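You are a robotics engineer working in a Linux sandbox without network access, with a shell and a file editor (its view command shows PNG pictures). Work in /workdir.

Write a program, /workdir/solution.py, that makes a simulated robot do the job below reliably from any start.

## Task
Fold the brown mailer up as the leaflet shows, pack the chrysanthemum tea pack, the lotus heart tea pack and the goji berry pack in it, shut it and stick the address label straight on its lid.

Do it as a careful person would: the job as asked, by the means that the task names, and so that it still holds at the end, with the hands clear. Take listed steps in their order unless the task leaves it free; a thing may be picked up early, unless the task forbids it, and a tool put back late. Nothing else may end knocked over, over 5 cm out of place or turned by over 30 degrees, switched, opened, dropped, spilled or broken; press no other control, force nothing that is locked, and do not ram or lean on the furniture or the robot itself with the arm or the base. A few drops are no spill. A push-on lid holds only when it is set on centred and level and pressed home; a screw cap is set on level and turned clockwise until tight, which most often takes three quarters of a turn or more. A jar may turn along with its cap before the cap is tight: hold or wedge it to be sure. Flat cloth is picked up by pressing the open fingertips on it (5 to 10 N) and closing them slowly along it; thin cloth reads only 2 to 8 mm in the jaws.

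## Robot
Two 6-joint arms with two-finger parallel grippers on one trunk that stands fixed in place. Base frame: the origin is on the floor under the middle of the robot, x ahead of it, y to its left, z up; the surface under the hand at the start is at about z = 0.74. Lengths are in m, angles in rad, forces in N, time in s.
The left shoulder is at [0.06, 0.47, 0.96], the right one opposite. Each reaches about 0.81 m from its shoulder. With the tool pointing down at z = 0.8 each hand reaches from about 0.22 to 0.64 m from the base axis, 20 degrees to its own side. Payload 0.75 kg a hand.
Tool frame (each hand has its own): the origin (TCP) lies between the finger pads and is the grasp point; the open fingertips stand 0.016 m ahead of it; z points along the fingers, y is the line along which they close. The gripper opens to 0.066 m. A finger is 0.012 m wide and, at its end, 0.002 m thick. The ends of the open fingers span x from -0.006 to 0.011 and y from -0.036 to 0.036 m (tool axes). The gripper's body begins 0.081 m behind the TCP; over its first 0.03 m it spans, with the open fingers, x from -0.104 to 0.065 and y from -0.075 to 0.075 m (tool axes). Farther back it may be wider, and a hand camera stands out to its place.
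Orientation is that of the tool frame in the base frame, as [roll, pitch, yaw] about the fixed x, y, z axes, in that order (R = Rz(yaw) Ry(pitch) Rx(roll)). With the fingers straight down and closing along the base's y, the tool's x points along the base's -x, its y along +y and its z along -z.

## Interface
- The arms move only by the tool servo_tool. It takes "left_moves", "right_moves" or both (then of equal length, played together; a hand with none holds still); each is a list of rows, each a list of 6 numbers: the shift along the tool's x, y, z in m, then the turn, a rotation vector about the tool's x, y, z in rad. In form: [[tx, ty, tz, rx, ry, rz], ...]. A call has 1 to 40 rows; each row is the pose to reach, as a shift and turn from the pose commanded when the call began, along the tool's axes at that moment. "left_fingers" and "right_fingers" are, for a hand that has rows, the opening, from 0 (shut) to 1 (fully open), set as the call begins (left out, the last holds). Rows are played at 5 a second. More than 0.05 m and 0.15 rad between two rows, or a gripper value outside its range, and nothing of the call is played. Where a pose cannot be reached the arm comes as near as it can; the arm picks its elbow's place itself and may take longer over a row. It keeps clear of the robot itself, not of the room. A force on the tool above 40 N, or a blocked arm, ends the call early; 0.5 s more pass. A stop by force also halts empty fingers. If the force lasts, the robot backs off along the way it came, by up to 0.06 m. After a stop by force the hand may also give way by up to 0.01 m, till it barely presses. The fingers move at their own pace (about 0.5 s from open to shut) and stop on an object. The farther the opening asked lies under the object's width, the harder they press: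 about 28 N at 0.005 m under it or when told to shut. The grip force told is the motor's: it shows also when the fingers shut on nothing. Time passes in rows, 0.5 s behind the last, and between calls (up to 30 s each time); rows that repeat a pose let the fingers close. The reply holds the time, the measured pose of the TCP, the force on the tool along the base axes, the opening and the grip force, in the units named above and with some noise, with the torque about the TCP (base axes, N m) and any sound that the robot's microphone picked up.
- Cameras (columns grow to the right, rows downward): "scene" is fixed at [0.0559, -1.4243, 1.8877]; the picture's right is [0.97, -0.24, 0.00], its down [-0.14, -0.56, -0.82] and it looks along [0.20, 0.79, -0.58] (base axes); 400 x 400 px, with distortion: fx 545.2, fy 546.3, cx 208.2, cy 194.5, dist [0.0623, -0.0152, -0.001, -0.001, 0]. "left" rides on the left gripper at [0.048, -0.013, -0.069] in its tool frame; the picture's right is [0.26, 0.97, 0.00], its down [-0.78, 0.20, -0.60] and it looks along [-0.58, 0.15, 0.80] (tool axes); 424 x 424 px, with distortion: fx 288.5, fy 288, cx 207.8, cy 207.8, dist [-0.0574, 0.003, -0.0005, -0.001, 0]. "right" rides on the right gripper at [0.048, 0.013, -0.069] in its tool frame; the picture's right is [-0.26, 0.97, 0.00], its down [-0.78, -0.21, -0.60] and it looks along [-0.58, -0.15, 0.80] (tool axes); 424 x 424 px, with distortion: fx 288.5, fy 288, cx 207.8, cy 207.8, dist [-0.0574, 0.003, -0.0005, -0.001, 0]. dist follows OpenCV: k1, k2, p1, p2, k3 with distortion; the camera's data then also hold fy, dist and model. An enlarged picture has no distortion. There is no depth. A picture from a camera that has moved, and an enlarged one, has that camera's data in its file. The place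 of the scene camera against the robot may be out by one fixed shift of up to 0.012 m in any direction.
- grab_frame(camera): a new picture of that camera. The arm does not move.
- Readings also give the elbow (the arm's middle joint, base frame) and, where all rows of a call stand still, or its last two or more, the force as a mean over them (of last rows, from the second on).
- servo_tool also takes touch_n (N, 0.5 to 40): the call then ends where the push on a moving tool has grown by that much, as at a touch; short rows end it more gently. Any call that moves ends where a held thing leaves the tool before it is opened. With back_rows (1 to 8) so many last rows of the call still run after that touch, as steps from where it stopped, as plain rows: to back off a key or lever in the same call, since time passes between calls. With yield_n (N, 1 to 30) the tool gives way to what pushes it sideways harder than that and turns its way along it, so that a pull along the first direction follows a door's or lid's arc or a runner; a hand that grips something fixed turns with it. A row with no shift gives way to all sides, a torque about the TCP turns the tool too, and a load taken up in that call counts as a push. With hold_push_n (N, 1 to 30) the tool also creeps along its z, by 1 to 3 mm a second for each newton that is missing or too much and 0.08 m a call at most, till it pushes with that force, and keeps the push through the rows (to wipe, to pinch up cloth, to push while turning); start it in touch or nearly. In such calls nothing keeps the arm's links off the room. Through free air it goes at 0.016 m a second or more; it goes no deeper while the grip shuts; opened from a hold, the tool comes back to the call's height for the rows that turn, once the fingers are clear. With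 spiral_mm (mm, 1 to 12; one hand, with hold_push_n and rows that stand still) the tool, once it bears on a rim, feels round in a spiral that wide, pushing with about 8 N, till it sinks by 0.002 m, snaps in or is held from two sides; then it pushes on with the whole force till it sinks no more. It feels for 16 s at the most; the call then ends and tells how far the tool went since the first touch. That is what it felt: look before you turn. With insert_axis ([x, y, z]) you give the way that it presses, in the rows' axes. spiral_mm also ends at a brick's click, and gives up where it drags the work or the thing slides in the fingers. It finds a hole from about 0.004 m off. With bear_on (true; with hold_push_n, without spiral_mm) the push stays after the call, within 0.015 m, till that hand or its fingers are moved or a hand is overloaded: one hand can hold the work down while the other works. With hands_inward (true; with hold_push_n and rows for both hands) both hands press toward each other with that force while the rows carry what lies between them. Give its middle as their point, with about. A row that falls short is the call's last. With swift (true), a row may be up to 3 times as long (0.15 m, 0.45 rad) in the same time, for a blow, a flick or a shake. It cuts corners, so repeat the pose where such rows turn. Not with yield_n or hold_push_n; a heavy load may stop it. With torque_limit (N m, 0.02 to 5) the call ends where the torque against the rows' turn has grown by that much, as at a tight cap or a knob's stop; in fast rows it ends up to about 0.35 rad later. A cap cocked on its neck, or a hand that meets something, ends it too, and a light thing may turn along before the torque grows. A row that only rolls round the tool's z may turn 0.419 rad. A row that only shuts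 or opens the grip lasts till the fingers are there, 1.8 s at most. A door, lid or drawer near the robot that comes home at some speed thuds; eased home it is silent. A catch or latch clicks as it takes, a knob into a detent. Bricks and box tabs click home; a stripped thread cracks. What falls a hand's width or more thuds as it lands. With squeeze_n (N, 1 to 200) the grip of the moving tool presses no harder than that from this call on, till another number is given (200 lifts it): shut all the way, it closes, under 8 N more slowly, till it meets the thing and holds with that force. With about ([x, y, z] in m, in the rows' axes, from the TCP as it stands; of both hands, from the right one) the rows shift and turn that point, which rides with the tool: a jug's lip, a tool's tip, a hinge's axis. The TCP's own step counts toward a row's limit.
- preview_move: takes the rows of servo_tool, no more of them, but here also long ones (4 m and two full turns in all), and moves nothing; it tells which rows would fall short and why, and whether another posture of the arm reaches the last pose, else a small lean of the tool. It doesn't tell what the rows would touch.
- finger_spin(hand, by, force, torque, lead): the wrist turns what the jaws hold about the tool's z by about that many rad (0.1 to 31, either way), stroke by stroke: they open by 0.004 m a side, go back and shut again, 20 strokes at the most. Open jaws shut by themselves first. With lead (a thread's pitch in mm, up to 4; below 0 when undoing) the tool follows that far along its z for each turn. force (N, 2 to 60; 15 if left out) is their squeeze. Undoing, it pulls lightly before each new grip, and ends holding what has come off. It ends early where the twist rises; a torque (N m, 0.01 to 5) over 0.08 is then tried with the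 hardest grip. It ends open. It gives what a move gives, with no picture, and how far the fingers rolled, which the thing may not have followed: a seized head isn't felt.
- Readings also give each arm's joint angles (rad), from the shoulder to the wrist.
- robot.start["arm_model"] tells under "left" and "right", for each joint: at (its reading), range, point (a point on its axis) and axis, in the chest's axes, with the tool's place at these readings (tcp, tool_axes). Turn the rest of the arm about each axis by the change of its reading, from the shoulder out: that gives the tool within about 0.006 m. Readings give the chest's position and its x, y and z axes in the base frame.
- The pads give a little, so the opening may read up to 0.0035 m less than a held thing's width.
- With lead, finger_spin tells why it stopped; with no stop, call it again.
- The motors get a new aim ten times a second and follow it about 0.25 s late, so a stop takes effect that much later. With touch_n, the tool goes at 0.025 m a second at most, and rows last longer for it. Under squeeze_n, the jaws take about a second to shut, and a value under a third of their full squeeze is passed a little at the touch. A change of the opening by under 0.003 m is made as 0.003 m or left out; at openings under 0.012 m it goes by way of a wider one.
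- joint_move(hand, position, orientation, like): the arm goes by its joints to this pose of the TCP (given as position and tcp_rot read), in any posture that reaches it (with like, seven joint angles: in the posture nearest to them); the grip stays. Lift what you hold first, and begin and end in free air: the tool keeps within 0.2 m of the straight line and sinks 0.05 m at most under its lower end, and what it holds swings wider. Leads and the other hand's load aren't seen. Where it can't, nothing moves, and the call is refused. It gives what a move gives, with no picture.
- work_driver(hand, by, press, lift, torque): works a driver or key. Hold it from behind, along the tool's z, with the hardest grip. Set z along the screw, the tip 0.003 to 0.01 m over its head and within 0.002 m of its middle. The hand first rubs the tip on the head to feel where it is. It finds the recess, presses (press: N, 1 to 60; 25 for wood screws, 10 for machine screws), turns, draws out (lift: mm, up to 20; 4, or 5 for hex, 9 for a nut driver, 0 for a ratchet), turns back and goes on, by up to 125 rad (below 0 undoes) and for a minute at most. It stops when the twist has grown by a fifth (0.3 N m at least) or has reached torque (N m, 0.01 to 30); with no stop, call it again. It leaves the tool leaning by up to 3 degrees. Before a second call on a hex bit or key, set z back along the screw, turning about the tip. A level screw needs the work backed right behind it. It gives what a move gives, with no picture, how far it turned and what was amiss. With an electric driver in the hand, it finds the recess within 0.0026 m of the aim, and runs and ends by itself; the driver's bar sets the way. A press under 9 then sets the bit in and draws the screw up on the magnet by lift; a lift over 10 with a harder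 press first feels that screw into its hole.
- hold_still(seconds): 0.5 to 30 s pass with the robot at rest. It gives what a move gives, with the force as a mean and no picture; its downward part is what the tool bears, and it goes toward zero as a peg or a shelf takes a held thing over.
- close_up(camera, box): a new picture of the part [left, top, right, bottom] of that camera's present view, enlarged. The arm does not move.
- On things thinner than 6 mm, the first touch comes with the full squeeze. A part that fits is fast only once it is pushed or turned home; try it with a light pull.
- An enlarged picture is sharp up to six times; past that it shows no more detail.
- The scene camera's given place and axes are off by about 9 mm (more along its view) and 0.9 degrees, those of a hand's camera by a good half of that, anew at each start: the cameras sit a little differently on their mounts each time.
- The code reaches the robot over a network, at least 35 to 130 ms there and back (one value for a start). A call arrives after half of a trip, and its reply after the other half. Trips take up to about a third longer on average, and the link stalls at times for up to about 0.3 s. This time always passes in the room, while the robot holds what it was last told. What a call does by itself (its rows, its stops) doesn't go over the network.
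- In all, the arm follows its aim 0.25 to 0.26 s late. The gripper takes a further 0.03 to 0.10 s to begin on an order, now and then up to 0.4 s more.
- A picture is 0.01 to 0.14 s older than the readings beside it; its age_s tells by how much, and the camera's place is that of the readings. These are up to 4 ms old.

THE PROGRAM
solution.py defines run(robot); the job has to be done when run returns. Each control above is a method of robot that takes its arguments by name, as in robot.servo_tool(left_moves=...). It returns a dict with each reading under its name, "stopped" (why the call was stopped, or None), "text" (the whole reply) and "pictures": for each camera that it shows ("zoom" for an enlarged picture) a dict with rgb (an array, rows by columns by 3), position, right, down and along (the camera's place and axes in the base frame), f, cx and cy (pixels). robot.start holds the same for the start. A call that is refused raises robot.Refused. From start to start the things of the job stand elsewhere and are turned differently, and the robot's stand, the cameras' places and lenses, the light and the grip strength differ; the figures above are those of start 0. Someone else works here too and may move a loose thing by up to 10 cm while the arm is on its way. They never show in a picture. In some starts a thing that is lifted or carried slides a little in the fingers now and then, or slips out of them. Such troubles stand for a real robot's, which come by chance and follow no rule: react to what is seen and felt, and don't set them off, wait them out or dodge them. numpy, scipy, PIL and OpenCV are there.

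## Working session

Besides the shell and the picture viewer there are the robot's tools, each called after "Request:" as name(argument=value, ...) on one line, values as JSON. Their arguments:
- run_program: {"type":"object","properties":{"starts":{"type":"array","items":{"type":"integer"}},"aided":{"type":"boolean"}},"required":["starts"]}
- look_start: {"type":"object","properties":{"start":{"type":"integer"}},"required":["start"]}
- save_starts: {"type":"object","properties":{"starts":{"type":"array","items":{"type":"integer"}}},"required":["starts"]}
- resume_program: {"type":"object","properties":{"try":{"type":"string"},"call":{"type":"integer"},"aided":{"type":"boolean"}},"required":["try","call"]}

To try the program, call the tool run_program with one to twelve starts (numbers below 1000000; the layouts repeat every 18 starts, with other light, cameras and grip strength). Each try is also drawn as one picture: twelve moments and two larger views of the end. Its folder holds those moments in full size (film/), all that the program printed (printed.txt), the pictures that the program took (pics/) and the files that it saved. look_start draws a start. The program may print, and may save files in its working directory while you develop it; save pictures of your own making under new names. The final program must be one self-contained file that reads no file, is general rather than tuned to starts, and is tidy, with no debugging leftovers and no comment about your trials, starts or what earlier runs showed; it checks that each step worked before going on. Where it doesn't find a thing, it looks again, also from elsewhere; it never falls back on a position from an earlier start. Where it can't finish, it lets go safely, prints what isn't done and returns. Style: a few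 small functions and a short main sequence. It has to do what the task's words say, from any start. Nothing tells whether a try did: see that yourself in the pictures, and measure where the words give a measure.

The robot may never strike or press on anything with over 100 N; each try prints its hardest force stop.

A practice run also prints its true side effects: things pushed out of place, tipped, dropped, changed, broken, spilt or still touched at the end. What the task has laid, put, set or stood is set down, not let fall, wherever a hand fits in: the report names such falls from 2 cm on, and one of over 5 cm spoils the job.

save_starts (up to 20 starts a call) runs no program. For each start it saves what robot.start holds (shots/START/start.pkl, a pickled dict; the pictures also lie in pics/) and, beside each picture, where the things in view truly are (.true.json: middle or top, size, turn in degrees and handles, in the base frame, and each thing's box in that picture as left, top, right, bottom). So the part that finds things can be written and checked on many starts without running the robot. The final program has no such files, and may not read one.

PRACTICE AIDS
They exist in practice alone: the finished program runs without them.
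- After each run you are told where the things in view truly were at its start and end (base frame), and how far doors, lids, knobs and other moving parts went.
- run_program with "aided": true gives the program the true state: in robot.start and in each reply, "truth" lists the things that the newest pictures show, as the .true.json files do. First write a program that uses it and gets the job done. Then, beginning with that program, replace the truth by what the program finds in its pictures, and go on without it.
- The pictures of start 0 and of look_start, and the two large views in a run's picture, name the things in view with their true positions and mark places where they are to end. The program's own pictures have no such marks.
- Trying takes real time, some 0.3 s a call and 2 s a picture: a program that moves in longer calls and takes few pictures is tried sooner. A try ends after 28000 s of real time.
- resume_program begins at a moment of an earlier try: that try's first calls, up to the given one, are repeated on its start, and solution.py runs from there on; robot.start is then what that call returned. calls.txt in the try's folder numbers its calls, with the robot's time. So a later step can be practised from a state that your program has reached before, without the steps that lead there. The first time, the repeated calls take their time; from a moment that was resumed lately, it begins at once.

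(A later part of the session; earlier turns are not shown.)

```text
truly, at the start (base frame, m): brown mailer middle [0.331, 0.136, 0.741], turned -119.0 degrees; chrysanthemum tea pack middle [0.344, 0.609, 0.756], turned 171.0 degrees; brown mailer inside top [0.334, 0.134, 0.743], turned -119.0 degrees; lotus heart tea pack middle [0.325, 0.523, 0.756], turned 164.0 degrees; goji berry pack middle [0.307, 0.437, 0.756], turned 170.0 degrees; address label middle [0.327, -0.232, 0.815], turned -67.0 degrees; brown mailer right outer wall middle [0.268, 0.021, 0.741], turned to 0.0 degrees (shut 90.0, open 0.0); brown mailer right wall top middle [0.251, -0.011, 0.741], turned to -0.0 degrees (shut 90.0, open 0.0); brown mailer right back ear middle [0.352, -0.014, 0.741], turned to 0.0 degrees (shut 90.0, open 0.0); brown mailer right inner wall middle [0.234, -0.042, 0.741], turned to -0.0 degrees (shut 90.0, open 0.0); brown mailer right front ear middle [0.193, 0.072, 0.741], turned to -0.0 degrees (shut 90.0, open 0.0); brown mailer back wall middle [0.411, 0.092, 0.741], turned to -0.0 degrees (shut 90.0, open 0.0); brown mailer front wall middle [0.25, 0.179, 0.741], turned to 0.0 degrees (shut 90.0, open 0.0); brown mailer right lid wing middle [0.437, -0.049, 0.741], turned to 0.0 degrees (shut 90.0, open 0.0); brown mailer lid middle [0.49, 0.049, 0.741], turned to -0.0 degrees (shut 90.0, open 0.0); tea board middle [0.325, 0.523, 0.744], turned 168.0 degrees
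truly, at the end (base frame, m): brown mailer middle [0.321, 0.114, 0.741], turned -90.0 degrees; chrysanthemum tea pack middle [0.344, 0.609, 0.756], turned 171.0 degrees; brown mailer inside top [0.325, 0.114, 0.743], turned -90.0 degrees; lotus heart tea pack middle [0.325, 0.523, 0.756], turned 164.0 degrees; goji berry pack middle [0.307, 0.437, 0.756], turned 170.0 degrees; address label middle [0.327, -0.232, 0.815], turned -67.0 degrees; brown mailer left front ear middle [0.231, 0.236, 0.742], turned to 0.0 degrees (shut 90.0, open 0.0); brown mailer right front ear middle [0.23, -0.007, 0.742], turned to 0.0 degrees (shut 90.0, open 0.0); brown mailer left wall top middle [0.321, 0.281, 0.742], turned to 0.2 degrees (shut 90.0, open 0.0); brown mailer right wall top middle [0.32, -0.052, 0.742], turned to 0.3 degrees (shut 90.0, open 0.0); brown mailer left inner wall middle [0.321, 0.317, 0.742], turned to -0.0 degrees (shut 90.0, open 0.0); brown mailer right inner wall middle [0.32, -0.088, 0.742], turned to -0.0 degrees (shut 90.0, open 0.0); brown mailer right outer wall middle [0.32, -0.017, 0.742], turned to 0.0 degrees (shut 90.0, open 0.0); brown mailer left outer wall middle [0.321, 0.245, 0.742], turned to 0.0 degrees (shut 90.0, open 0.0); brown mailer right back ear middle [0.402, -0.007, 0.763], turned to 0.0 degrees (shut 90.0, open 0.0); brown mailer left back ear middle [0.403, 0.235, 0.763], turned to -0.0 degrees (shut 90.0, open 0.0)
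truly, parts that move: brown mailer right outer wall turns from 90 (shut) to 0 (open) degrees: 0 at the start, 0 to 0 on the way, 0 at the end; brown mailer right wall top turns from 90 (shut) to 0 (open) degrees: -0 at the start, -0 to 0.3 on the way, 0.3 at the end; brown mailer right back ear turns from 90 (shut) to 0 (open) degrees: 0 at the start, 0 to 0 on the way, 0 at the end; brown mailer right inner wall turns from 90 (shut) to 0 (open) degrees: -0 at the start, -0 to -0 on the way, -0 at the end; brown mailer right front ear turns from 90 (shut) to 0 (open) degrees: -0 at the start, -0 to -0 on the way, 0 at the end; brown mailer back wall turns from 90 (shut) to 0 (open) degrees: -0 at the start, -0 to 94.9 on the way, 42.6 at the end; brown mailer front wall turns from 90 (shut) to 0 (open) degrees: 0 at the start, 0 to 0.2 on the way, 0.1 at the end; brown mailer right lid wing turns from 90 (shut) to 0 (open) degrees: 0 at the start, -0.1 to 0 on the way, -0.1 at the end

start 226: the program ran to its end; ended at 195 s after 118 calls; force stops 0; side effects: none; picture: runs/078_start226/film.png
truly, at the start (base frame, m): brown mailer middle [0.288, 0.102, 0.741], turned -101.0 degrees; chrysanthemum tea pack middle [0.497, 0.476, 0.756], turned 108.0 degrees; brown mailer inside top [0.292, 0.101, 0.743], turned -101.0 degrees; lotus heart tea pack middle [0.411, 0.454, 0.756], turned 101.0 degrees; goji berry pack middle [0.326, 0.432, 0.756], turned 107.0 degrees; address label middle [0.33, -0.31, 0.815], turned -97.0 degrees; brown mailer right outer wall middle [0.264, -0.027, 0.741], turned to 0.0 degrees (shut 90.0, open 0.0); brown mailer right back ear middle [0.355, -0.034, 0.741], turned to 0.0 degrees (shut 90.0, open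 0.0); brown mailer back wall middle [0.378, 0.085, 0.741], turned to -0.0 degrees (shut 90.0, open 0.0); brown mailer right wall top middle [0.258, -0.062, 0.741], turned to -0.0 degrees (shut 90.0, open 0.0); brown mailer right front ear middle [0.177, -0.001, 0.741], turned to -0.0 degrees (shut 90.0, open 0.0); brown mailer front wall middle [0.199, 0.118, 0.741], turned to -0.0 degrees (shut 90.0, open 0.0); brown mailer right inner wall middle [0.251, -0.097, 0.741], turned to -0.0 degrees (shut 90.0, open 0.0); brown mailer right lid wing middle [0.447, -0.041, 0.741], turned to 0.0 degrees (shut 90.0, open 0.0); brown mailer lid middle [0.467, 0.068, 0.741], turned to -0.0 degrees (shut 90.0, open 0.0); brown mailer left outer wall middle [0.312, 0.23, 0.741], turned to 0.0 degrees (shut 90.0, open 0.0)
truly, at the end (base frame, m): brown mailer middle [0.306, 0.013, 0.741], turned -92.0 degrees; chrysanthemum tea pack middle [0.497, 0.476, 0.756], turned 108.0 degrees; brown mailer inside top [0.31, 0.013, 0.743], turned -92.0 degrees; lotus heart tea pack middle [0.411, 0.454, 0.756], turned 101.0 degrees; goji berry pack middle [0.326, 0.432, 0.756], turned 107.0 degrees; address label middle [0.33, -0.31, 0.815], turned -97.0 degrees; brown mailer right front ear middle [0.212, -0.106, 0.742], turned to 0.0 degrees (shut 90.0, open 0.0); brown mailer left front ear middle [0.219, 0.137, 0.742], turned to 0.0 degrees (shut 90.0, open 0.0); brown mailer right wall top middle [0.301, -0.154, 0.742], turned to 0.3 degrees (shut 90.0, open 0.0); brown mailer right inner wall middle [0.3, -0.189, 0.742], turned to -0.0 degrees (shut 90.0, open 0.0); brown mailer right outer wall middle [0.302, -0.118, 0.742], turned to 0.0 degrees (shut 90.0, open 0.0); brown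 mailer left wall top middle [0.31, 0.18, 0.742], turned to 0.2 degrees (shut 90.0, open 0.0); brown mailer left inner wall middle [0.311, 0.215, 0.742], turned to -0.0 degrees (shut 90.0, open 0.0); brown mailer left outer wall middle [0.309, 0.144, 0.742], turned to 0.0 degrees (shut 90.0, open 0.0); brown mailer right back ear middle [0.384, -0.11, 0.763], turned to 0.0 degrees (shut 90.0, open 0.0); brown mailer left back ear middle [0.39, 0.132, 0.763], turned to 0.0 degrees (shut 90.0, open 0.0)
truly, parts that move: brown mailer right outer wall turns from 90 (shut) to 0 (open) degrees: 0 at the start, 0 to 0 on the way, 0 at the end; brown mailer right back ear turns from 90 (shut) to 0 (open) degrees: 0 at the start, 0 to 0 on the way, 0 at the end; brown mailer back wall turns from 90 (shut) to 0 (open) degrees: -0 at the start, -0 to 96.3 on the way, 43.8 at the end; brown mailer right wall top turns from 90 (shut) to 0 (open) degrees: -0 at the start, -0 to 0.3 on the way, 0.3 at the end; brown mailer right front ear turns from 90 (shut) to 0 (open) degrees: -0 at the start, -0 to -0 on the way, 0 at the end; brown mailer front wall turns from 90 (shut) to 0 (open) degrees: -0 at the start, -0 to 0.2 on the way, 0.2 at the end; brown mailer right inner wall turns from 90 (shut) to 0 (open) degrees: -0 at the start, -0 to -0 on the way, -0 at the end; brown mailer right lid wing turns from 90 (shut) to 0 (open) degrees: 0 at the start, 0 to 3.5 on the way, 1.4 at the end

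start 227: the program ran to its end; ended at 160 s after 98 calls; force stops 0; side effects: none; picture: runs/078_start227/film.png
truly, at the start (base frame, m): brown mailer middle [0.354, -0.093, 0.741], turned -63.0 degrees; chrysanthemum tea pack middle [0.339, 0.283, 0.756], turned -58.0 degrees; brown mailer inside top [0.357, -0.091, 0.743], turned -63.0 degrees; lotus heart tea pack middle [0.416, 0.325, 0.756], turned -65.0 degrees; goji berry pack middle [0.493, 0.367, 0.756], turned -59.0 degrees; address label middle [0.374, -0.466, 0.815], turned -107.0 degrees; brown mailer front wall middle [0.272, -0.134, 0.741], turned to 0.0 degrees (shut 90.0, open 0.0); tea board middle [0.416, 0.325, 0.744], turned -61.0 degrees; brown mailer back wall middle [0.436, -0.052, 0.741], turned to -0.0 degrees (shut 90.0, open 0.0); brown mailer right outer wall middle [0.412, -0.21, 0.741], turned to 0.0 degrees (shut 90.0, open 0.0); brown mailer right front ear middle [0.327, -0.242, 0.741], turned to -0.0 degrees (shut 90.0, open 0.0); brown mailer left outer wall middle [0.295, 0.024, 0.741], turned to 0.0 degrees (shut 90.0, open 0.0); brown mailer left front ear middle [0.219, -0.025, 0.741], turned to -0.0 degrees (shut 90.0, open 0.0); brown mailer right back ear middle [0.489, -0.161, 0.741], turned to 0.0 degrees (shut 90.0, open 0.0); brown mailer right wall top middle [0.428, -0.242, 0.741], turned to -0.0 degrees (shut 90.0, open 0.0); brown mailer left back ear middle [0.38, 0.056, 0.741], turned to 0.0 degrees (shut 90.0, open 0.0)
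truly, at the end (base frame, m): brown mailer middle [0.328, -0.068, 0.741], turned -86.0 degrees; chrysanthemum tea pack middle [0.339, 0.283, 0.756], turned -58.0 degrees; brown mailer inside top [0.332, -0.067, 0.743], turned -86.0 degrees; lotus heart tea pack middle [0.416, 0.325, 0.756], turned -65.0 degrees; goji berry pack middle [0.493, 0.367, 0.756], turned -59.0 degrees; address label middle [0.374, -0.466, 0.815], turned -107.0 degrees; brown mailer right front ear middle [0.245, -0.194, 0.742], turned to 0.0 degrees (shut 90.0, open 0.0); brown mailer left front ear middle [0.23, 0.048, 0.742], turned to 0.0 degrees (shut 90.0, open 0.0); brown mailer left wall top middle [0.317, 0.099, 0.742], turned to 0.2 degrees (shut 90.0, open 0.0); brown mailer left inner wall middle [0.315, 0.134, 0.742], turned to -0.0 degrees (shut 90.0, open 0.0); brown mailer left outer wall middle [0.32, 0.063, 0.742], turned to 0.0 degrees (shut 90.0, open 0.0); brown mailer right wall top middle [0.338, -0.234, 0.742], turned to 0.2 degrees (shut 90.0, open 0.0); brown mailer right outer wall middle [0.336, -0.198, 0.742], turned to 0.0 degrees (shut 90.0, open 0.0); brown mailer right inner wall middle [0.341, -0.269, 0.742], turned to -0.0 degrees (shut 90.0, open 0.0); brown mailer left back ear middle [0.402, 0.058, 0.762], turned to -0.0 degrees (shut 90.0, open 0.0); brown mailer front wall middle [0.237, -0.073, 0.742], turned to 0.2 degrees (shut 90.0, open 0.0)
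truly, parts that move: brown mailer front wall turns from 90 (shut) to 0 (open) degrees: 0 at the start, 0 to 0.2 on the way, 0.2 at the end; brown mailer back wall turns from 90 (shut) to 0 (open) degrees: -0 at the start, -0 to 94.3 on the way, 42.2 at the end; brown mailer right outer wall turns from 90 (shut) to 0 (open) degrees: 0 at the start, 0 to 0 on the way, 0 at the end; brown mailer right front ear turns from 90 (shut) to 0 (open) degrees: -0 at the start, -0 to -0 on the way, 0 at the end; brown mailer left outer wall turns from 90 (shut) to 0 (open) degrees: 0 at the start, 0 to 0 on the way, 0 at the end; brown mailer left front ear turns from 90 (shut) to 0 (open) degrees: -0 at the start, -0 to -0 on the way, 0 at the end; brown mailer right back ear turns from 90 (shut) to 0 (open) degrees: 0 at the start, 0 to 0 on the way, -0 at the end; brown mailer right wall top turns from 90 (shut) to 0 (open) degrees: -0 at the start, -0 to 0.2 on the way, 0.2 at the end

start 228: the program ran to its end; ended at 154 s after 100 calls; force stops 0; side effects: none; picture: runs/078_start228/film.png
truly, at the start (base frame, m): brown mailer middle [0.289, 0.011, 0.741], turned -76.0 degrees; chrysanthemum tea pack middle [0.418, 0.436, 0.756], turned -174.0 degrees; brown mailer inside top [0.292, 0.012, 0.743], turned -76.0 degrees; lotus heart tea pack middle [0.423, 0.348, 0.756], turned 179.0 degrees; goji berry pack middle [0.428, 0.26, 0.756], turned -175.0 degrees; address label middle [0.339, -0.479, 0.815], turned -81.0 degrees; brown mailer right outer wall middle [0.321, -0.116, 0.741], turned to 0.0 degrees (shut 90.0, open 0.0); brown mailer right back ear middle [0.406, -0.084, 0.741], turned to 0.0 degrees (shut 90.0, open 0.0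); brown mailer right wall top middle [0.33, -0.151, 0.741], turned to -0.0 degrees (shut 90.0, open 0.0); brown mailer back wall middle [0.377, 0.034, 0.741], turned to -0.0 degrees (shut 90.0, open 0.0); brown mailer right inner wall middle [0.339, -0.185, 0.741], turned to -0.0 degrees (shut 90.0, open 0.0); brown mailer right front ear middle [0.231, -0.129, 0.741], turned to -0.0 degrees (shut 90.0, open 0.0); brown mailer right lid wing middle [0.492, -0.052, 0.741], turned to 0.0 degrees (shut 90.0, open 0.0); brown mailer front wall middle [0.2, -0.012, 0.741], turned to -0.0 degrees (shut 90.0, open 0.0); brown mailer lid middle [0.464, 0.056, 0.741], turned to -0.0 degrees (shut 90.0, open 0.0); brown mailer left back ear middle [0.346, 0.151, 0.741], turned to 0.0 degrees (shut 90.0, open 0.0)
truly, at the end (base frame, m): brown mailer middle [0.311, -0.048, 0.741], turned -88.0 degrees; chrysanthemum tea pack middle [0.418, 0.436, 0.756], turned -174.0 degrees; brown mailer inside top [0.315, -0.048, 0.743], turned -88.0 degrees; lotus heart tea pack middle [0.423, 0.348, 0.756], turned 179.0 degrees; goji berry pack middle [0.428, 0.26, 0.756], turned -175.0 degrees; address label middle [0.339, -0.479, 0.815], turned -81.0 degrees; brown mailer left front ear middle [0.216, 0.07, 0.742], turned to 0.0 degrees (shut 90.0, open 0.0); brown mailer right front ear middle [0.225, -0.172, 0.742], turned to 0.0 degrees (shut 90.0, open 0.0); brown mailer left wall top middle [0.305, 0.119, 0.742], turned to 0.4 degrees (shut 90.0, open 0.0); brown mailer left inner wall middle [0.303, 0.154, 0.742], turned to -0.0 degrees (shut 90.0, open 0.0); brown mailer left outer wall middle [0.306, 0.083, 0.742], turned to 0.0 degrees (shut 90.0, open 0.0); brown mailer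 right wall top middle [0.317, -0.215, 0.742], turned to 0.2 degrees (shut 90.0, open 0.0); brown mailer right inner wall middle [0.318, -0.25, 0.742], turned to -0.0 degrees (shut 90.0, open 0.0); brown mailer right outer wall middle [0.316, -0.179, 0.742], turned to 0.0 degrees (shut 90.0, open 0.0); brown mailer left back ear middle [0.389, 0.076, 0.761], turned to -0.0 degrees (shut 90.0, open 0.0); brown mailer front wall middle [0.22, -0.051, 0.742], turned to 0.2 degrees (shut 90.0, open 0.0)
truly, parts that move: brown mailer right outer wall turns from 90 (shut) to 0 (open) degrees: 0 at the start, 0 to 0 on the way, 0 at the end; brown mailer right back ear turns from 90 (shut) to 0 (open) degrees: 0 at the start, 0 to 0 on the way, -0 at the end; brown mailer right wall top turns from 90 (shut) to 0 (open) degrees: -0 at the start, -0 to 0.2 on the way, 0.2 at the end; brown mailer back wall turns from 90 (shut) to 0 (open) degrees: -0 at the start, -0 to 94 on the way, 39.7 at the end; brown mailer right inner wall turns from 90 (shut) to 0 (open) degrees: -0 at the start, -0 to -0 on the way, -0 at the end; brown mailer right front ear turns from 90 (shut) to 0 (open) degrees: -0 at the start, -0 to -0 on the way, 0 at the end; brown mailer right lid wing turns from 90 (shut) to 0 (open) degrees: 0 at the start, 0 to 4.2 on the way, 1.4 at the end; brown mailer front wall turns from 90 (shut) to 0 (open) degrees: -0 at the start, -0 to 0.2 on the way, 0.2 at the end
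```

```bash
cd /workdir; ./odd.sh 078
```

```text
== 217
   .lift the lid @44 (+0)  #47 q0.32 mv[0 1 0] err[0 1 0] F8 #63 q0.26 mv[10 3 -4] err[0 2 -1] F18 #78 q0.27 mv[2 0 0] err[0 1 0] F16 #85 q0.28 mv[0 -2 0] err[-1 0 0] F20 prise held #100 q0.27 mv[0 0 0] err[-1 1 0] back=1/1 F23 prise held #113 q0.25 mv[0 0 0] err[-1 2 0] back=42/42 F23 Traceback (most recent call last): File "solution.py", line 1951, in run try: _run(robot) ~~~~^^^^^^^ File "solution.py", line 1836, in run step() ~~~~^^ File "solution.py", line 1835, in <lambda> for step in (lambda: fold_mailer(box, *lane), lambda: pack_tea
== 218
   .lift the lid @44 (+0)  #47 q0.32 mv[-1 1 0] err[-1 1 0] F6 #61 q0.37 mv[-1 0 -1] err[-2 1 0] F16 #68 q0.38 mv[1 -2 0] err[0 0 0] F20 prise held #82 q0.38 mv[-1 1 0] err[-1 -1 -1] back=1/1 F21 prise held #97 q0.34 mv[0 0 0] err[-1 -1 0] back=42/42 F22 Traceback (most recent call last): File "solution.py", line 1951, in run try: _run(robot) ~~~~^^^^^^^ File "solution.py", line 1836, in run step() ~~~~^^ File "solution.py", line 1835, in <lambda> for step in (lambda: fold_mailer(box, *lane), lambda: pack_teas(box, packs), lambda: shut(box)
== 219
   .lift the lid @44 (+0)  #47 q0.37 mv[0 0 0] err[0 0 0] F6 #61 q0.34 mv[4 1 -1] err[0 0 0] F15 #68 q0.31 mv[0 0 0] err[1 -1 0] F19 prise held #83 q0.30 mv[0 1 0] err[1 0 -1] back=1/1 F23 prise held #98 q0.27 mv[0 0 0] err[1 0 -1] back=42/41 F23 Traceback (most recent call last): File "solution.py", line 1951, in run try: _run(robot) ~~~~^^^^^^^ File "solution.py", line 1836, in run step() ~~~~^^ File "solution.py", line 1835, in <lambda> for step in (lambda: fold_mailer(box, *lane), lambda: pack_teas(box, packs), lambda: shut(box), lambda
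== 220
   .lift the lid @44 (+0)  #47 q0.38 mv[1 0 0] err[1 0 0] F6 #63 q0.39 mv[1 2 4] err[0 1 -1] F19 #70 q0.40 mv[0 -1 0] err[-1 0 0] F19 prise held #84 q0.39 mv[0 1 0] err[-1 2 -1] back=0/0 F23 prise held #99 q0.36 mv[0 -1 0] err[-1 1 -1] back=42/42 F24 Traceback (most recent call last): File "solution.py", line 1951, in run try: _run(robot) ~~~~^^^^^^^ File "solution.py", line 1836, in run step() ~~~~^^ File "solution.py", line 1835, in <lambda> for step in (lambda: fold_mailer(box, *lane), lambda: pack_teas(box, packs), lambda: shut(box), la
== 221
   .lift the lid @44 (+0)  #47 q0.27 mv[0 0 0] err[0 0 0] F6 #62 q0.33 mv[-1 1 0] err[-1 -1 -1] F17 #69 q0.27 mv[1 -2 0] err[-1 -1 -1] F19 prise held #84 q0.31 mv[-1 0 0] err[0 0 0] back=1/1 F20 prise held #99 q0.27 mv[0 0 0] err[0 0 -1] back=43/42 F21 Traceback (most recent call last): File "solution.py", line 1951, in run try: _run(robot) ~~~~^^^^^^^ File "solution.py", line 1836, in run step() ~~~~^^ File "solution.py", line 1835, in <lambda> for step in (lambda: fold_mailer(box, *lane), lambda: pack_teas(box, packs), lambda: shut(box), 
== 222
   .lift the lid @44 (+0)  #47 q0.35 mv[1 0 0] err[1 0 0] F7 #62 q0.37 mv[1 2 0] err[1 1 0] F15 #69 q0.41 mv[-1 -1 0] err[1 -1 0] F21 prise held #83 q0.39 mv[-1 0 0] err[1 -1 -1] back=1/1 F23 prise held #98 q0.31 mv[0 0 0] err[1 -1 -1] back=44/42 F23 Traceback (most recent call last): File "solution.py", line 1951, in run try: _run(robot) ~~~~^^^^^^^ File "solution.py", line 1836, in run step() ~~~~^^ File "solution.py", line 1835, in <lambda> for step in (lambda: fold_mailer(box, *lane), lambda: pack_teas(box, packs), lambda: shut(box), la
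== 223
   .lift the lid @44 (+0)  #47 q0.29 mv[-1 -1 0] err[-1 -1 0] F6 #62 q0.36 mv[0 5 2] err[1 -1 0] F15 #68 q0.37 mv[1 -2 0] err[1 -2 0] F21 prise held #84 q0.35 mv[-1 0 0] err[1 0 0] back=2/2 F21 prise held #97 q0.31 mv[0 0 0] err[1 0 0] back=43/42 F21 Traceback (most recent call last): File "solution.py", line 1951, in run try: _run(robot) ~~~~^^^^^^^ File "solution.py", line 1836, in run step() ~~~~^^ File "solution.py", line 1835, in <lambda> for step in (lambda: fold_mailer(box, *lane), lambda: pack_teas(box, packs), lambda: shut(box), la
== 224
   .lift the lid @44 (+0)  #47 q0.33 mv[0 0 0] err[0 0 0] F6 #61 q0.36 mv[4 3 2] err[-1 -1 0] F18 #68 q0.37 mv[0 -2 0] err[-2 -1 0] F21 prise held #82 q0.37 mv[1 1 0] err[-1 -1 0] back=1/1 F24 prise held #95 q0.34 mv[0 -1 0] err[-1 0 0] back=42/42 F23 Traceback (most recent call last): File "solution.py", line 1951, in run try: _run(robot) ~~~~^^^^^^^ File "solution.py", line 1836, in run step() ~~~~^^ File "solution.py", line 1835, in <lambda> for step in (lambda: fold_mailer(box, *lane), lambda: pack_teas(box, packs), lambda: shut(box), l
== 225
   .lift the lid @44 (+0)  #47 q0.38 mv[0 0 0] err[0 0 0] F7 #61 q0.39 mv[10 4 -5] err[0 0 0] F14 #76 q0.39 mv[3 1 0] err[0 1 -1] F15 #84 q0.40 mv[0 0 0] err[0 1 -1] F21 prise held #100 q0.39 mv[0 -1 0] err[0 0 -1] back=2/2 F22 prise held #115 q0.32 mv[-1 -1 0] err[0 -1 -1] back=43/43 F23 Traceback (most recent call last): File "solution.py", line 1951, in run try: _run(robot) ~~~~^^^^^^^ File "solution.py", line 1836, in run step() ~~~~^^ File "solution.py", line 1835, in <lambda> for step in (lambda: fold_mailer(box, *lane), lambda: pack_
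== 226
   .lift the lid @44 (+0)  #47 q0.25 mv[-1 0 0] err[-1 0 0] F5 #64 q0.27 mv[-2 10 -2] err[-2 1 -1] F19 #71 q0.26 mv[0 -2 0] err[-2 0 0] F21 prise held #84 q0.28 mv[0 0 0] err[-1 0 -1] back=0/0 F24 prise held #99 q0.26 mv[0 -1 0] err[-1 0 0] back=16/16 F22 prise held #115 q0.27 mv[0 0 0] err[-1 1 -1] back=44/44 F21 Traceback (most recent call last): File "solution.py", line 1951, in run try: _run(robot) ~~~~^^^^^^^ File "solution.py", line 1836, in run step() ~~~~^^ File "solution.py", line 1835, in <lambda> for step in (lambda: fold_mailer(
== 227
   .lift the lid @44 (+0)  #47 q0.35 mv[0 0 0] err[0 0 0] F7 #62 q0.36 mv[7 -3 3] err[0 0 0] F13 #68 q0.36 mv[-1 -1 0] err[-1 -1 0] F19 prise held #82 q0.36 mv[-1 1 0] err[-1 1 0] back=1/1 F21 prise held #95 q0.32 mv[0 -1 0] err[0 0 0] back=42/42 F22 Traceback (most recent call last): File "solution.py", line 1951, in run try: _run(robot) ~~~~^^^^^^^ File "solution.py", line 1836, in run step() ~~~~^^ File "solution.py", line 1835, in <lambda> for step in (lambda: fold_mailer(box, *lane), lambda: pack_teas(box, packs), lambda: shut(box), la
== 228
   .lift the lid @44 (+0)  #47 q0.25 mv[1 -1 0] err[1 -1 0] F7 #63 q0.35 mv[-2 7 2] err[0 0 0] F20 #69 q0.33 mv[1 -2 0] err[0 0 0] F23 prise held #84 q0.29 mv[0 -1 0] err[0 1 0] back=0/0 F23 prise held #97 q0.27 mv[0 -1 0] err[0 1 0] back=40/40 F22 Traceback (most recent call last): File "solution.py", line 1951, in run try: _run(robot) ~~~~^^^^^^^ File "solution.py", line 1836, in run step() ~~~~^^ File "solution.py", line 1835, in <lambda> for step in (lambda: fold_mailer(box, *lane), lambda: pack_teas(box, packs), lambda: shut(box), lamb
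```

```bash
cd /workdir; ls runs | tail -15; tail -25 runs/078_start218/log.txt; cat mk.sh
```

```text
077_start214
077_start215
077_start216
078_start217
078_start218
078_start219
078_start220
078_start221
078_start222
078_start223
078_start224
078_start225
078_start226
078_start227
078_start228
  #61 q0.37 mv[-1 -0 -1] err[-2 1 -0]  F16
  #68 q0.38 mv[1 -2 0] err[-0 -0 -0]  F20
  prise held
  #82 q0.38 mv[-1 1 -0] err[-1 -1 -1] back=1/1 F21
  prise held
  #97 q0.34 mv[0 -0 -0] err[-1 -1 0] back=42/42 F22
Traceback (most recent call last):
  File "solution.py", line 1951, in run
    try: _run(robot)
         ~~~~^^^^^^^
  File "solution.py", line 1836, in run
    step()
    ~~~~^^
  File "solution.py", line 1835, in <lambda>
    for step in (lambda: fold_mailer(box, *lane), lambda: pack_teas(box, packs), lambda: shut(box), lambda: stick_label(box)):
                         ~~~~~~~~~~~^^^^^^^^^^^^
  File "solution.py", line 1816, in fold_mailer
    fold_front(box, right, 0.338, y)
    ~~~~~~~~~~^^^^^^^^^^^^^^^^^^^^^^
  File "solution.py", line 1921, in wrapped
    if D.last != D.n: D.rig.wait(0.5); D.last = D.n; pickle.dump(dict(state(), path=here), open(f'mark_{D.n:04d}.pkl', 'wb'))
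                                                     ~~~~~~~~~~~^^^^^^^^^^^^^^^^^^^^^^^^^^^^^^^^^^^^^^^^^^^^^^^^^^^^^^^^^^^^^
_pickle.PicklingError: Can't pickle <class '<run_path>.View'>: import of module '<run_path>' failed

end t 155.6 calls 100
#!/bin/bash
# mk.sh [stop label] : dev build;  mk.sh final : the program alone
cd /workdir
if [ "$1" = final ]; then cat src/*.py > solution.py; else cat src/*.py dev/h.py > solution.py; [ -n "$1" ] && echo "STOP = '$1'" >> solution.py; [ -n "$2" ] && cat $2 >> solution.py; fi
python3 -m py_compile solution.py && python3 -m pyflakes solution.py 2>/dev/null | head; true
```

```bash
cd /workdir; cat dev/h.py; diff -r /tmp/src077 src
```

```text
# ======== development harness (appended to the program) ========
import pickle, os, glob, traceback, inspect, time, builtins
np.set_printoptions(precision=1, suppress=True, linewidth=250)
class D:
    f = open('log.txt', 'w'); n = 0; truth = {}; stamp = {}; fix = np.eye(4); done = {}; count = {}; target = None; path = []; rig = None; box = None
    trace = open('trace.txt', 'w'); fmax = 0; looks = []
def say(*a): builtins.print(*a, file=D.f, flush=True)
def print(*a): say('!!', f'#{D.n}', *a)
def short(n): return ''.join(w[0] for w in n.split()).upper() if ' ' in n else n
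TN = {'front wall': 'front', 'back wall': 'back', 'lid': 'lid', 'tuck flap': 'tuck'}
for a_ in ('left', 'right'): TN.update({f'{a_} {k}': f'{a_} {v}' for k, v in {'front ear': 'front ear', 'back ear': 'back ear', 'outer wall': 'outer', 'wall top': 'top', 'inner wall': 'inner', 'lid wing': 'wing'}.items()})
def true_box():
    m = D.truth.get('brown mailer'); return m and D.fix @ on_table(*m['centre'][:2], m['yaw'] + 90)
def true_angles(since): return {TN[n[13:]]: t['now'] for n, t in D.truth.items() if 'now' in t and n[13:] in TN and D.stamp[n] >= since}
def rel(a, b): t = to_twist(inv(a) @ b); return f'[{t[0]*1000:.0f} {t[1]*1000:.0f} {degrees(t[5]):.0f}]'
def true_frame(name):
    for n, t in D.truth.items():
        if n.startswith(name): return D.fix @ pose(turn(UP, radians(t['yaw'])), t['centre'])
_call = Rig.call
def call(s, name, **k):
    if D.target: return s.reply
    D.rig = s; D.n += 1; r = _call(s, name, **k)
    if 'out of reach' in r.get('text', ''): say('  reach:', [l for l in r['text'].splitlines() if 'out of reach' in l][0][:230])
    for t in r.get('truth') or []: D.truth[t['name']] = t; D.stamp[t['name']] = D.n
    if 'left_position' in r and D.box is not None:
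        who = [x.function for x in inspect.stack(0)[1:9] if x.function not in ('play', 'go', 'fly', '<lambda>', 'wrapped', 'skipping')][:2]; o = ''
        for a in s.arms:
            if f'{a.name}_moves' in k or name == 'hold_still' and a.push.any():
                o += f" {a.name[0]}{(apply(inv(D.box.place) @ a.actual(), TIP)*1000).round().astype(int)} F{a.reading('ft_force').round().astype(int)} w{a.opening():.0f}"
        if o:
            b = true_box(); an = true_angles(D.n); old = getattr(D, 'an', {}); D.an = {**old, **an}; m = D.truth.get('brown mailer')
            if b is not None and D.stamp['brown mailer'] == D.n: o += ' box' + rel(D.box.place, b) + (f" tilt{m['tilt']:.0f}" if m['tilt'] else '')
            t = D.truth.get('address label')
            if t and b is not None and D.stamp['address label'] == D.n and 'label' in str(D.path[-1:]) and t['centre'][2] > 0.8:
                o += ' lab' + rel(b @ LABEL_ON_LID, true_frame('address') @ pose(turn(UP, np.pi / 2))) + f"z{t['centre'][2] * 1000 - 740:.0f}t{t['tilt']}"
            builtins.print(' '.join(f"{D.n} {'<'.join(who)}{o} {' '.join(f'{short(n)}={v:.0f}' for n, v in an.items() if abs(v - old.get(n, 0)) > 1.5)} {r.get('heard') or ''} {r.get('stopped') or ''}".split()), file=D.trace, flush=True)
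        D.fmax = max(D.fmax, *[norm(a.reading('ft_force')) for a in s.arms])
    return r
Rig.call = call
def skipping(f):
    def skipping(s, *a, **k): return (s.place if isinstance(s, Mailer) else None) if D.target else f(s, *a, **k)
    return skipping
for c_, n_ in ((Rig, 'go'), (Rig, 'fly'), (Rig, 'play'), (Arm, 'bear'), (Arm, 'trim'), (Arm, 'crease')): setattr(c_, n_, skipping(getattr(c_, n_)))
def freeze(v): return dict(arm=v.arm.name, camera=v.camera, lens=v.lens, rgb=v.rgb.astype(np.uint8), clear=v.clear.astype(bool), colours=[getattr(v.arm, k, None) for k in ('grey', 'brown', 'gain')], joints=v.joints)
_fit = Mailer.fit
def fit(s, views, *a, **k):
    D.views = views; r = _fit(s, views, *a, **k); D.quality = r[0]; return r
Mailer.fit = fit
_look = Mailer.look
def look(s, *arms, **k):
    if D.target: return s.place
    before = dict(place=s.place, angles=dict(s.angles), play=dict(s.play), guesses=k.get('guesses', {})); t0 = time.process_time()
    try: return _look(s, *arms, **k)
    finally:
        since = D.n - len(D.views) + 1; b = true_box(); T = true_angles(since)
        pickle.dump(dict(before, views=[freeze(v) for v in D.views], true=(b, T), fit=(s.place, s.angles), what=D.path[-1:]), open(f'look_{D.n:04d}.pkl', 'wb'))
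        o = ' '.join(f"{short(n)}={v:.0f}" + (f'/{T[n]:.0f}' if n in T else '') for n, v in s.angles.items() if n in before['guesses'] or abs(v - T.get(n, v)) > 7)
        say(f"  #{D.n} q{D.quality:.2f} mv{rel(before['place'], s.place)} err{rel(b, s.place) if b is not None else ''} {o} F{D.fmax:.0f}" + (f' cpu{time.process_time()-t0:.0f}' if time.process_time() - t0 > 6 else '')); D.fmax = 0
Mailer.look = look
def state():
    return dict(arms=[{k: v for k, v in a.__dict__.items() if k not in ('rig', 'other')} for a in D.rig.arms], box=D.box and {k: v for k, v in D.box.__dict__.items() if k != 'rig'}, fix=D.fix, n=D.n, done=D.done, truth=D.truth, stamp=D.stamp, clock=D.rig.reply['clock'], pos=D.rig.reply['left_position'] + D.rig.reply['right_position'])
def restore(rig):
    S = copy.deepcopy(D.saved); D.rig = rig
    for a, d in zip(rig.arms, S['arms']): a.__dict__.update(d)
    if D.box is None: D.box = Mailer(rig, None)
    D.box.__dict__.update(S['box']); D.fix, D.n, D.truth, D.stamp = S['fix'], S['n'], S['truth'], S['stamp']
def stage(name):
    f = globals()[name]
    def wrapped(*a, **k):
        label = a[1] if name == 'achieve' else name
        if name == 'achieve' and D.path and D.path[-1][0].startswith('*'): return f(*a, **k)
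        key = tuple(D.path) + (label,); D.count[key] = D.count.get(key, 0) + 1; D.path.append(('*' * (name == 'achieve') + label, D.count[key])); here = tuple(D.path)
        try:
            if D.target:
                if name == 'calibrate': restore(a[0]); return D.box
                if here == D.target: D.target = None; restore(D.rig)
                elif here != D.target[:len(here)]: return D.done.get(here)
            if not D.target and D.box is not None and not any(p[0].startswith('*') for p in D.path[:-1]):
                if D.last != D.n: D.rig.wait(0.5); D.last = D.n; pickle.dump(dict(state(), path=here), open(f'mark_{D.n:04d}.pkl', 'wb'))
                say(f"{'.' * (len(D.path) - 1)}{label} @{D.n} t{D.rig.reply['clock']:.0f}")
                if label == STOP: raise Trouble('dev stop')
            r = f(*a, **k)
            if name == 'calibrate':
                D.box = r; b = true_box()
                if b is not None: D.fix = r.place @ inv(b); say('cal', rel(b, r.place), 'at', r.place[:2, 3] * 1000, round(yaw_of(r.place)), *[(x.offsets * 1000).round().astype(int) for x in D.rig.arms])
                return r
            if name == 'survey_packs': say('  packs', *[rel(true_frame(n), t) for n, t in r.items() if true_frame(n) is not None])
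            if name == 'survey_label' and true_frame('address') is not None: say('  label', r is not None and rel(true_frame('address') @ pose(turn(UP, np.pi / 2)), r))
            D.done[here] = r; return r
        finally: D.path.pop()
    globals()[name] = wrapped
D.last = -1; STOP = None
for n_ in 'calibrate survey_packs survey_label move_blank lift_lid fold_front fold_back fold_side unclamp carry_box fold_wings pack_teas shut stick_label achieve'.split():
    if n_ in globals(): stage(n_)
def keep_views(name):
    f = globals()[name]
    def wrapped(views, *a):
        r = f(views, *a); pickle.dump(dict(views=[freeze(v) for v in views], args=a, result=r, truth=D.truth, fix=D.fix), open(f'{name}_{D.n:04d}.pkl', 'wb')); return r
    globals()[name] = wrapped
for n_ in ('find_pack', 'find_label'): keep_views(n_)
_run = run
def run(robot):
    if robot.start['clock'] > 0:
        for p in sorted(glob.glob('/workdir/runs/*_start%s/mark_*.pkl' % os.getcwd().split('start')[-1].split('_')[0]), reverse=True):
            S = pickle.load(open(p, 'rb'))
            if 'path' in S and abs(S['clock'] - robot.start['clock']) < 0.3 and norm(np.array(S['pos']) - np.array(list(robot.start['left_position']) + list(robot.start['right_position']))) < 0.004:
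                D.saved, D.target, D.done = S, S['path'], S['done']; D.last = S['n']; say('resume', p[14:], S['path'][-1]); break
        else: return say('no mark')
    try: _run(robot)
    except Exception: say(traceback.format_exc())
    say('end t', D.rig.reply['clock'], 'calls', D.n)
_pib = packs_in_box
def packs_in_box(box, names):
    r = _pib(box, names); b = true_box()
    if not D.target: say('  inbox', {k[:4]: round(v) for k, v in r.items()}, 'true', *[n[:4] + rel(b, true_frame(n)) + f'z{true_frame(n)[2, 3] * 1000 - 740:.0f}' for n in names if true_frame(n) is not None and b is not None])
    return r
_prise = prise
def prise(*a):
    r = _prise(*a)
    if not D.target: say('  prise', 'held' if r else 'slip')
    return r
_search = search
def search(views, layer, pattern, frame, reach, swing):
    r = _search(views, layer, pattern, frame, reach, swing)
    if pattern[1] is label_pattern:
        pickle.dump(dict(views=[freeze(v) for v in views], frame=frame, result=r, truth=D.truth, fix=D.fix), open(f'label_{D.n:04d}.pkl', 'wb'))
        t = true_frame('address'); b = true_box(); say(f'  #{D.n} label c{r[1]:.2f} seen', rel(frame, r[0]), 'true', t is not None and rel(frame, t @ pose(turn(UP, np.pi / 2))) + f'z{t[2, 3] * 1000 - 740:.0f}')
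    return r
_sight = Mailer.sight
def sight(s, arm):
    if D.target: return
    before = s.place; _sight(s, arm); b = true_box()
    pickle.dump(dict(place=before, angles=dict(s.angles), views=[freeze(v) for v in D.views], fit=(s.place, s.angles)), open(f'sight_{D.n:04d}.pkl', 'wb'))
    t = to_twist(inv(before) @ s.place); say(f'  sight q{D.quality:.2f} {t[1] * 1000:.1f}')
Mailer.sight = sight
diff -r /tmp/src077/c_track.py src/c_track.py
181c181
<         self.play = dict.fromkeys(NAMES[1:], 0.5)
---
>         self.play, self.last_views = dict.fromkeys(NAMES[1:], 0.5), []
225c225,228
<         _, quality, place, angles, views = max((refined(views, start, [9, 7, 5, 4, 3, 2, 2]) for start in starts[:10]), key=lambda fit: fit[0])
---
>         fits = [refined(views, start, [9, 7, 5, 4, 3, 2, 2]) for start in starts[:10]]
>         place, angles = max(fits, key=lambda fit: fit[0])[2:4]
>         fits += [refined(views, (place @ pose(origin=shift * V), angles), [5, 4, 3, 2, 2]) for shift in (-0.004, 0.004)]
>         _, quality, place, angles, views = max(fits, key=lambda fit: fit[0])
253c256
<         self.place, self.angles = place, angles
---
>         self.place, self.angles, self.last_views = place, angles, views
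254a258,264
> 
>     def looks_like(self, angles):
>         """Whether these angles fit the pictures of the last look about as well as the angles found there."""
>         other = copy.copy(self)
>         other.angles = {**self.angles, **angles}
>         found, wanted = (mailer.fit(self.last_views, [self.place], {})[0] for mailer in (self, other))
>         return wanted > 0.94 * found
diff -r /tmp/src077/e_fold.py src/e_fold.py
626a627,631
>     def closed():
>         """The frame printed on a shut lid can pass for the edge of a lid that stands ajar."""
>         limits = {'lid': (range(22, 98, 5), 87, 100), 'tuck': ((55, 70, 88), 0, 120)}
>         return creases_within(box, limits) or box.looks_like({'lid': 91, 'tuck': 87})
> 
629c634
<     achieve(box, 'shut the lid', close, lambda: creases_within(box, {'lid': (range(22, 98, 5), 87, 100), 'tuck': ((55, 70, 88), 0, 120)}))
---
>     achieve(box, 'shut the lid', close, closed)
```

```bash
cd /workdir; sed -i "s/for k, v in D.box.__dict__.items() if k != 'rig'}/for k, v in D.box.__dict__.items() if k not in ('rig', 'last_views')}/" dev/h.py; grep -n "last_views" dev/h.py | cut -c1-80; ./mk.sh; sed -n 175,275p src/c_track.py
```

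```text
63:    return dict(arms=[{k: v for k, v in a.__dict__.items() if k not in ('rig'

class Mailer:
    """What is known of the mailer: its place and the angles of its creases."""

    def __init__(self, rig, place):
        self.rig, self.place, self.angles = rig, place, dict.fromkeys(NAMES[1:], 0.)
        self.play, self.last_views = dict.fromkeys(NAMES[1:], 0.5), []

    def __getitem__(self, name):
        return self.angles[name]

    def know(self, angles, play):
        """Takes these angles as given, and notes by how many degrees they may change from one look to the next."""
        self.angles.update(angles)
        self.play.update(dict.fromkeys(angles, play))

    def squared(self):
        return on_table(*self.place[:2, 3])

    def park(self, *arms):
        """Flies the hands, or both, to where they are clear of the mailer and their cameras see it."""
        goals = {arm: [arm.at(self.squared(), [-100, 170, 200], -0.2, 0.25, 135)] for arm in arms or self.rig.arms}
        self.rig.fly(goals, opening=FULL_OPENING, squeeze_n=200)

    def fly_in(self, arm, goal, opening):
        """Flies a hand to a pose by way of its parking place, where it has room to turn."""
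        parked = arm.at(self.squared(), [-100, 170, 200], 0, 0, 0)
        arm.fly(shifted(goal, apply(parked, TIP) - apply(goal, TIP)), goal, opening=opening)

    def views(self, arms, second):
        """Pictures from the parked hands, and if wanted from a second place beside the mailer."""
        views = []
        if second:
            self.rig.fly({arm: [arm.at(self.squared(), [5, 250, 160], 0, 0, 80)] for arm in arms})
            views += [View(arm).prepare() for arm in arms]
            self.park(*arms)
        return views + [View(arm).prepare() for arm in arms]

    def fit(self, views, places, guesses):
        """The best fit from all these places and guessed angles: how well it fits, the place and the angles."""
        def refined(views, start, reaches):
            views = [copy.copy(view) for view in views]
            place, angles, _ = refine_fit(views, *start, spread, [0.001] * 3 + [0.004] * 3, reaches)
            scores = rate_fit(views, place, angles, 2)
            return scores.sum(), scores.sum() / max(50, np.count_nonzero(scores)), place, angles, views

        starts = [(place, {**self.angles, **dict(zip(guesses, angles))})
                  for place in places for angles in itertools.product(*guesses.values())]
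        starts.sort(key=lambda start: -rate_fit(views, *start, 6).sum())
        spread = np.r_[0.01, 0.01, 0.1, radians([8 if name in guesses else self.play[name] for name in NAMES[1:]])]
        fits = [refined(views, start, [9, 7, 5, 4, 3, 2, 2]) for start in starts[:10]]
        place, angles = max(fits, key=lambda fit: fit[0])[2:4]
        fits += [refined(views, (place @ pose(origin=shift * V), angles), [5, 4, 3, 2, 2]) for shift in (-0.004, 0.004)]
        _, quality, place, angles, views = max(fits, key=lambda fit: fit[0])
        for name, likely in guesses.items():
            trials = [{**angles, name: angle} for angle in np.r_[angles[name], min(likely):max(likely):2]]
            angles = max(trials, key=lambda trial: rate_fit(views, place, trial, 2).sum())
        return refined(views, (place, angles), [2, 2])[1:4] if guesses else (quality, place, angles)

    def sight(self, arm):
        """Corrects the place from a hand's own close view, in which the errors of that arm's joints cancel."""
        self.rig.wait(0.5)
        places = [self.place @ pose(origin=shift * V) for shift in (-0.004, 0, 0.004)]
        quality, place, _ = self.fit([View(arm).prepare()], places, {})
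        if quality > 0.11 and norm(place[:3, 3] - self.place[:3, 3]) < 0.01:
            self.place = place

    def look(self, *arms, guesses={}):
        """Brings the place and the angles up to date. guesses holds likely angles for creases that were worked on."""
        arms = arms or self.rig.arms
        self.park(*arms)
        views = self.views(arms, bool(guesses))
        quality, place, angles = self.fit(views, [self.place], guesses)
        if quality < 0.12:
            views += self.views(arms, not guesses)
            steps = np.arange(-0.1, 0.11, 0.02)
            places = [self.place @ pose(turn(UP, yaw), [x, y, 0]) for x in steps for y in steps for yaw in steps * 5]
            likely = {name: (angles[0], angles[-1]) for name, angles in list(guesses.items())[:1]}
            quality, place, angles = self.fit(views, [self.fit(views, places, likely)[1]], guesses)
        if quality < 0.08:
            raise Trouble('the mailer is not to be made out')
        self.place, self.angles, self.last_views = place, angles, views
        return place

    def looks_like(self, angles):
        """Whether these angles fit the pictures of the last look about as well as the angles found there."""
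        other = copy.copy(self)
        other.angles = {**self.angles, **angles}
        found, wanted = (mailer.fit(self.last_views, [self.place], {})[0] for mailer in (self, other))
        return wanted > 0.94 * found
```

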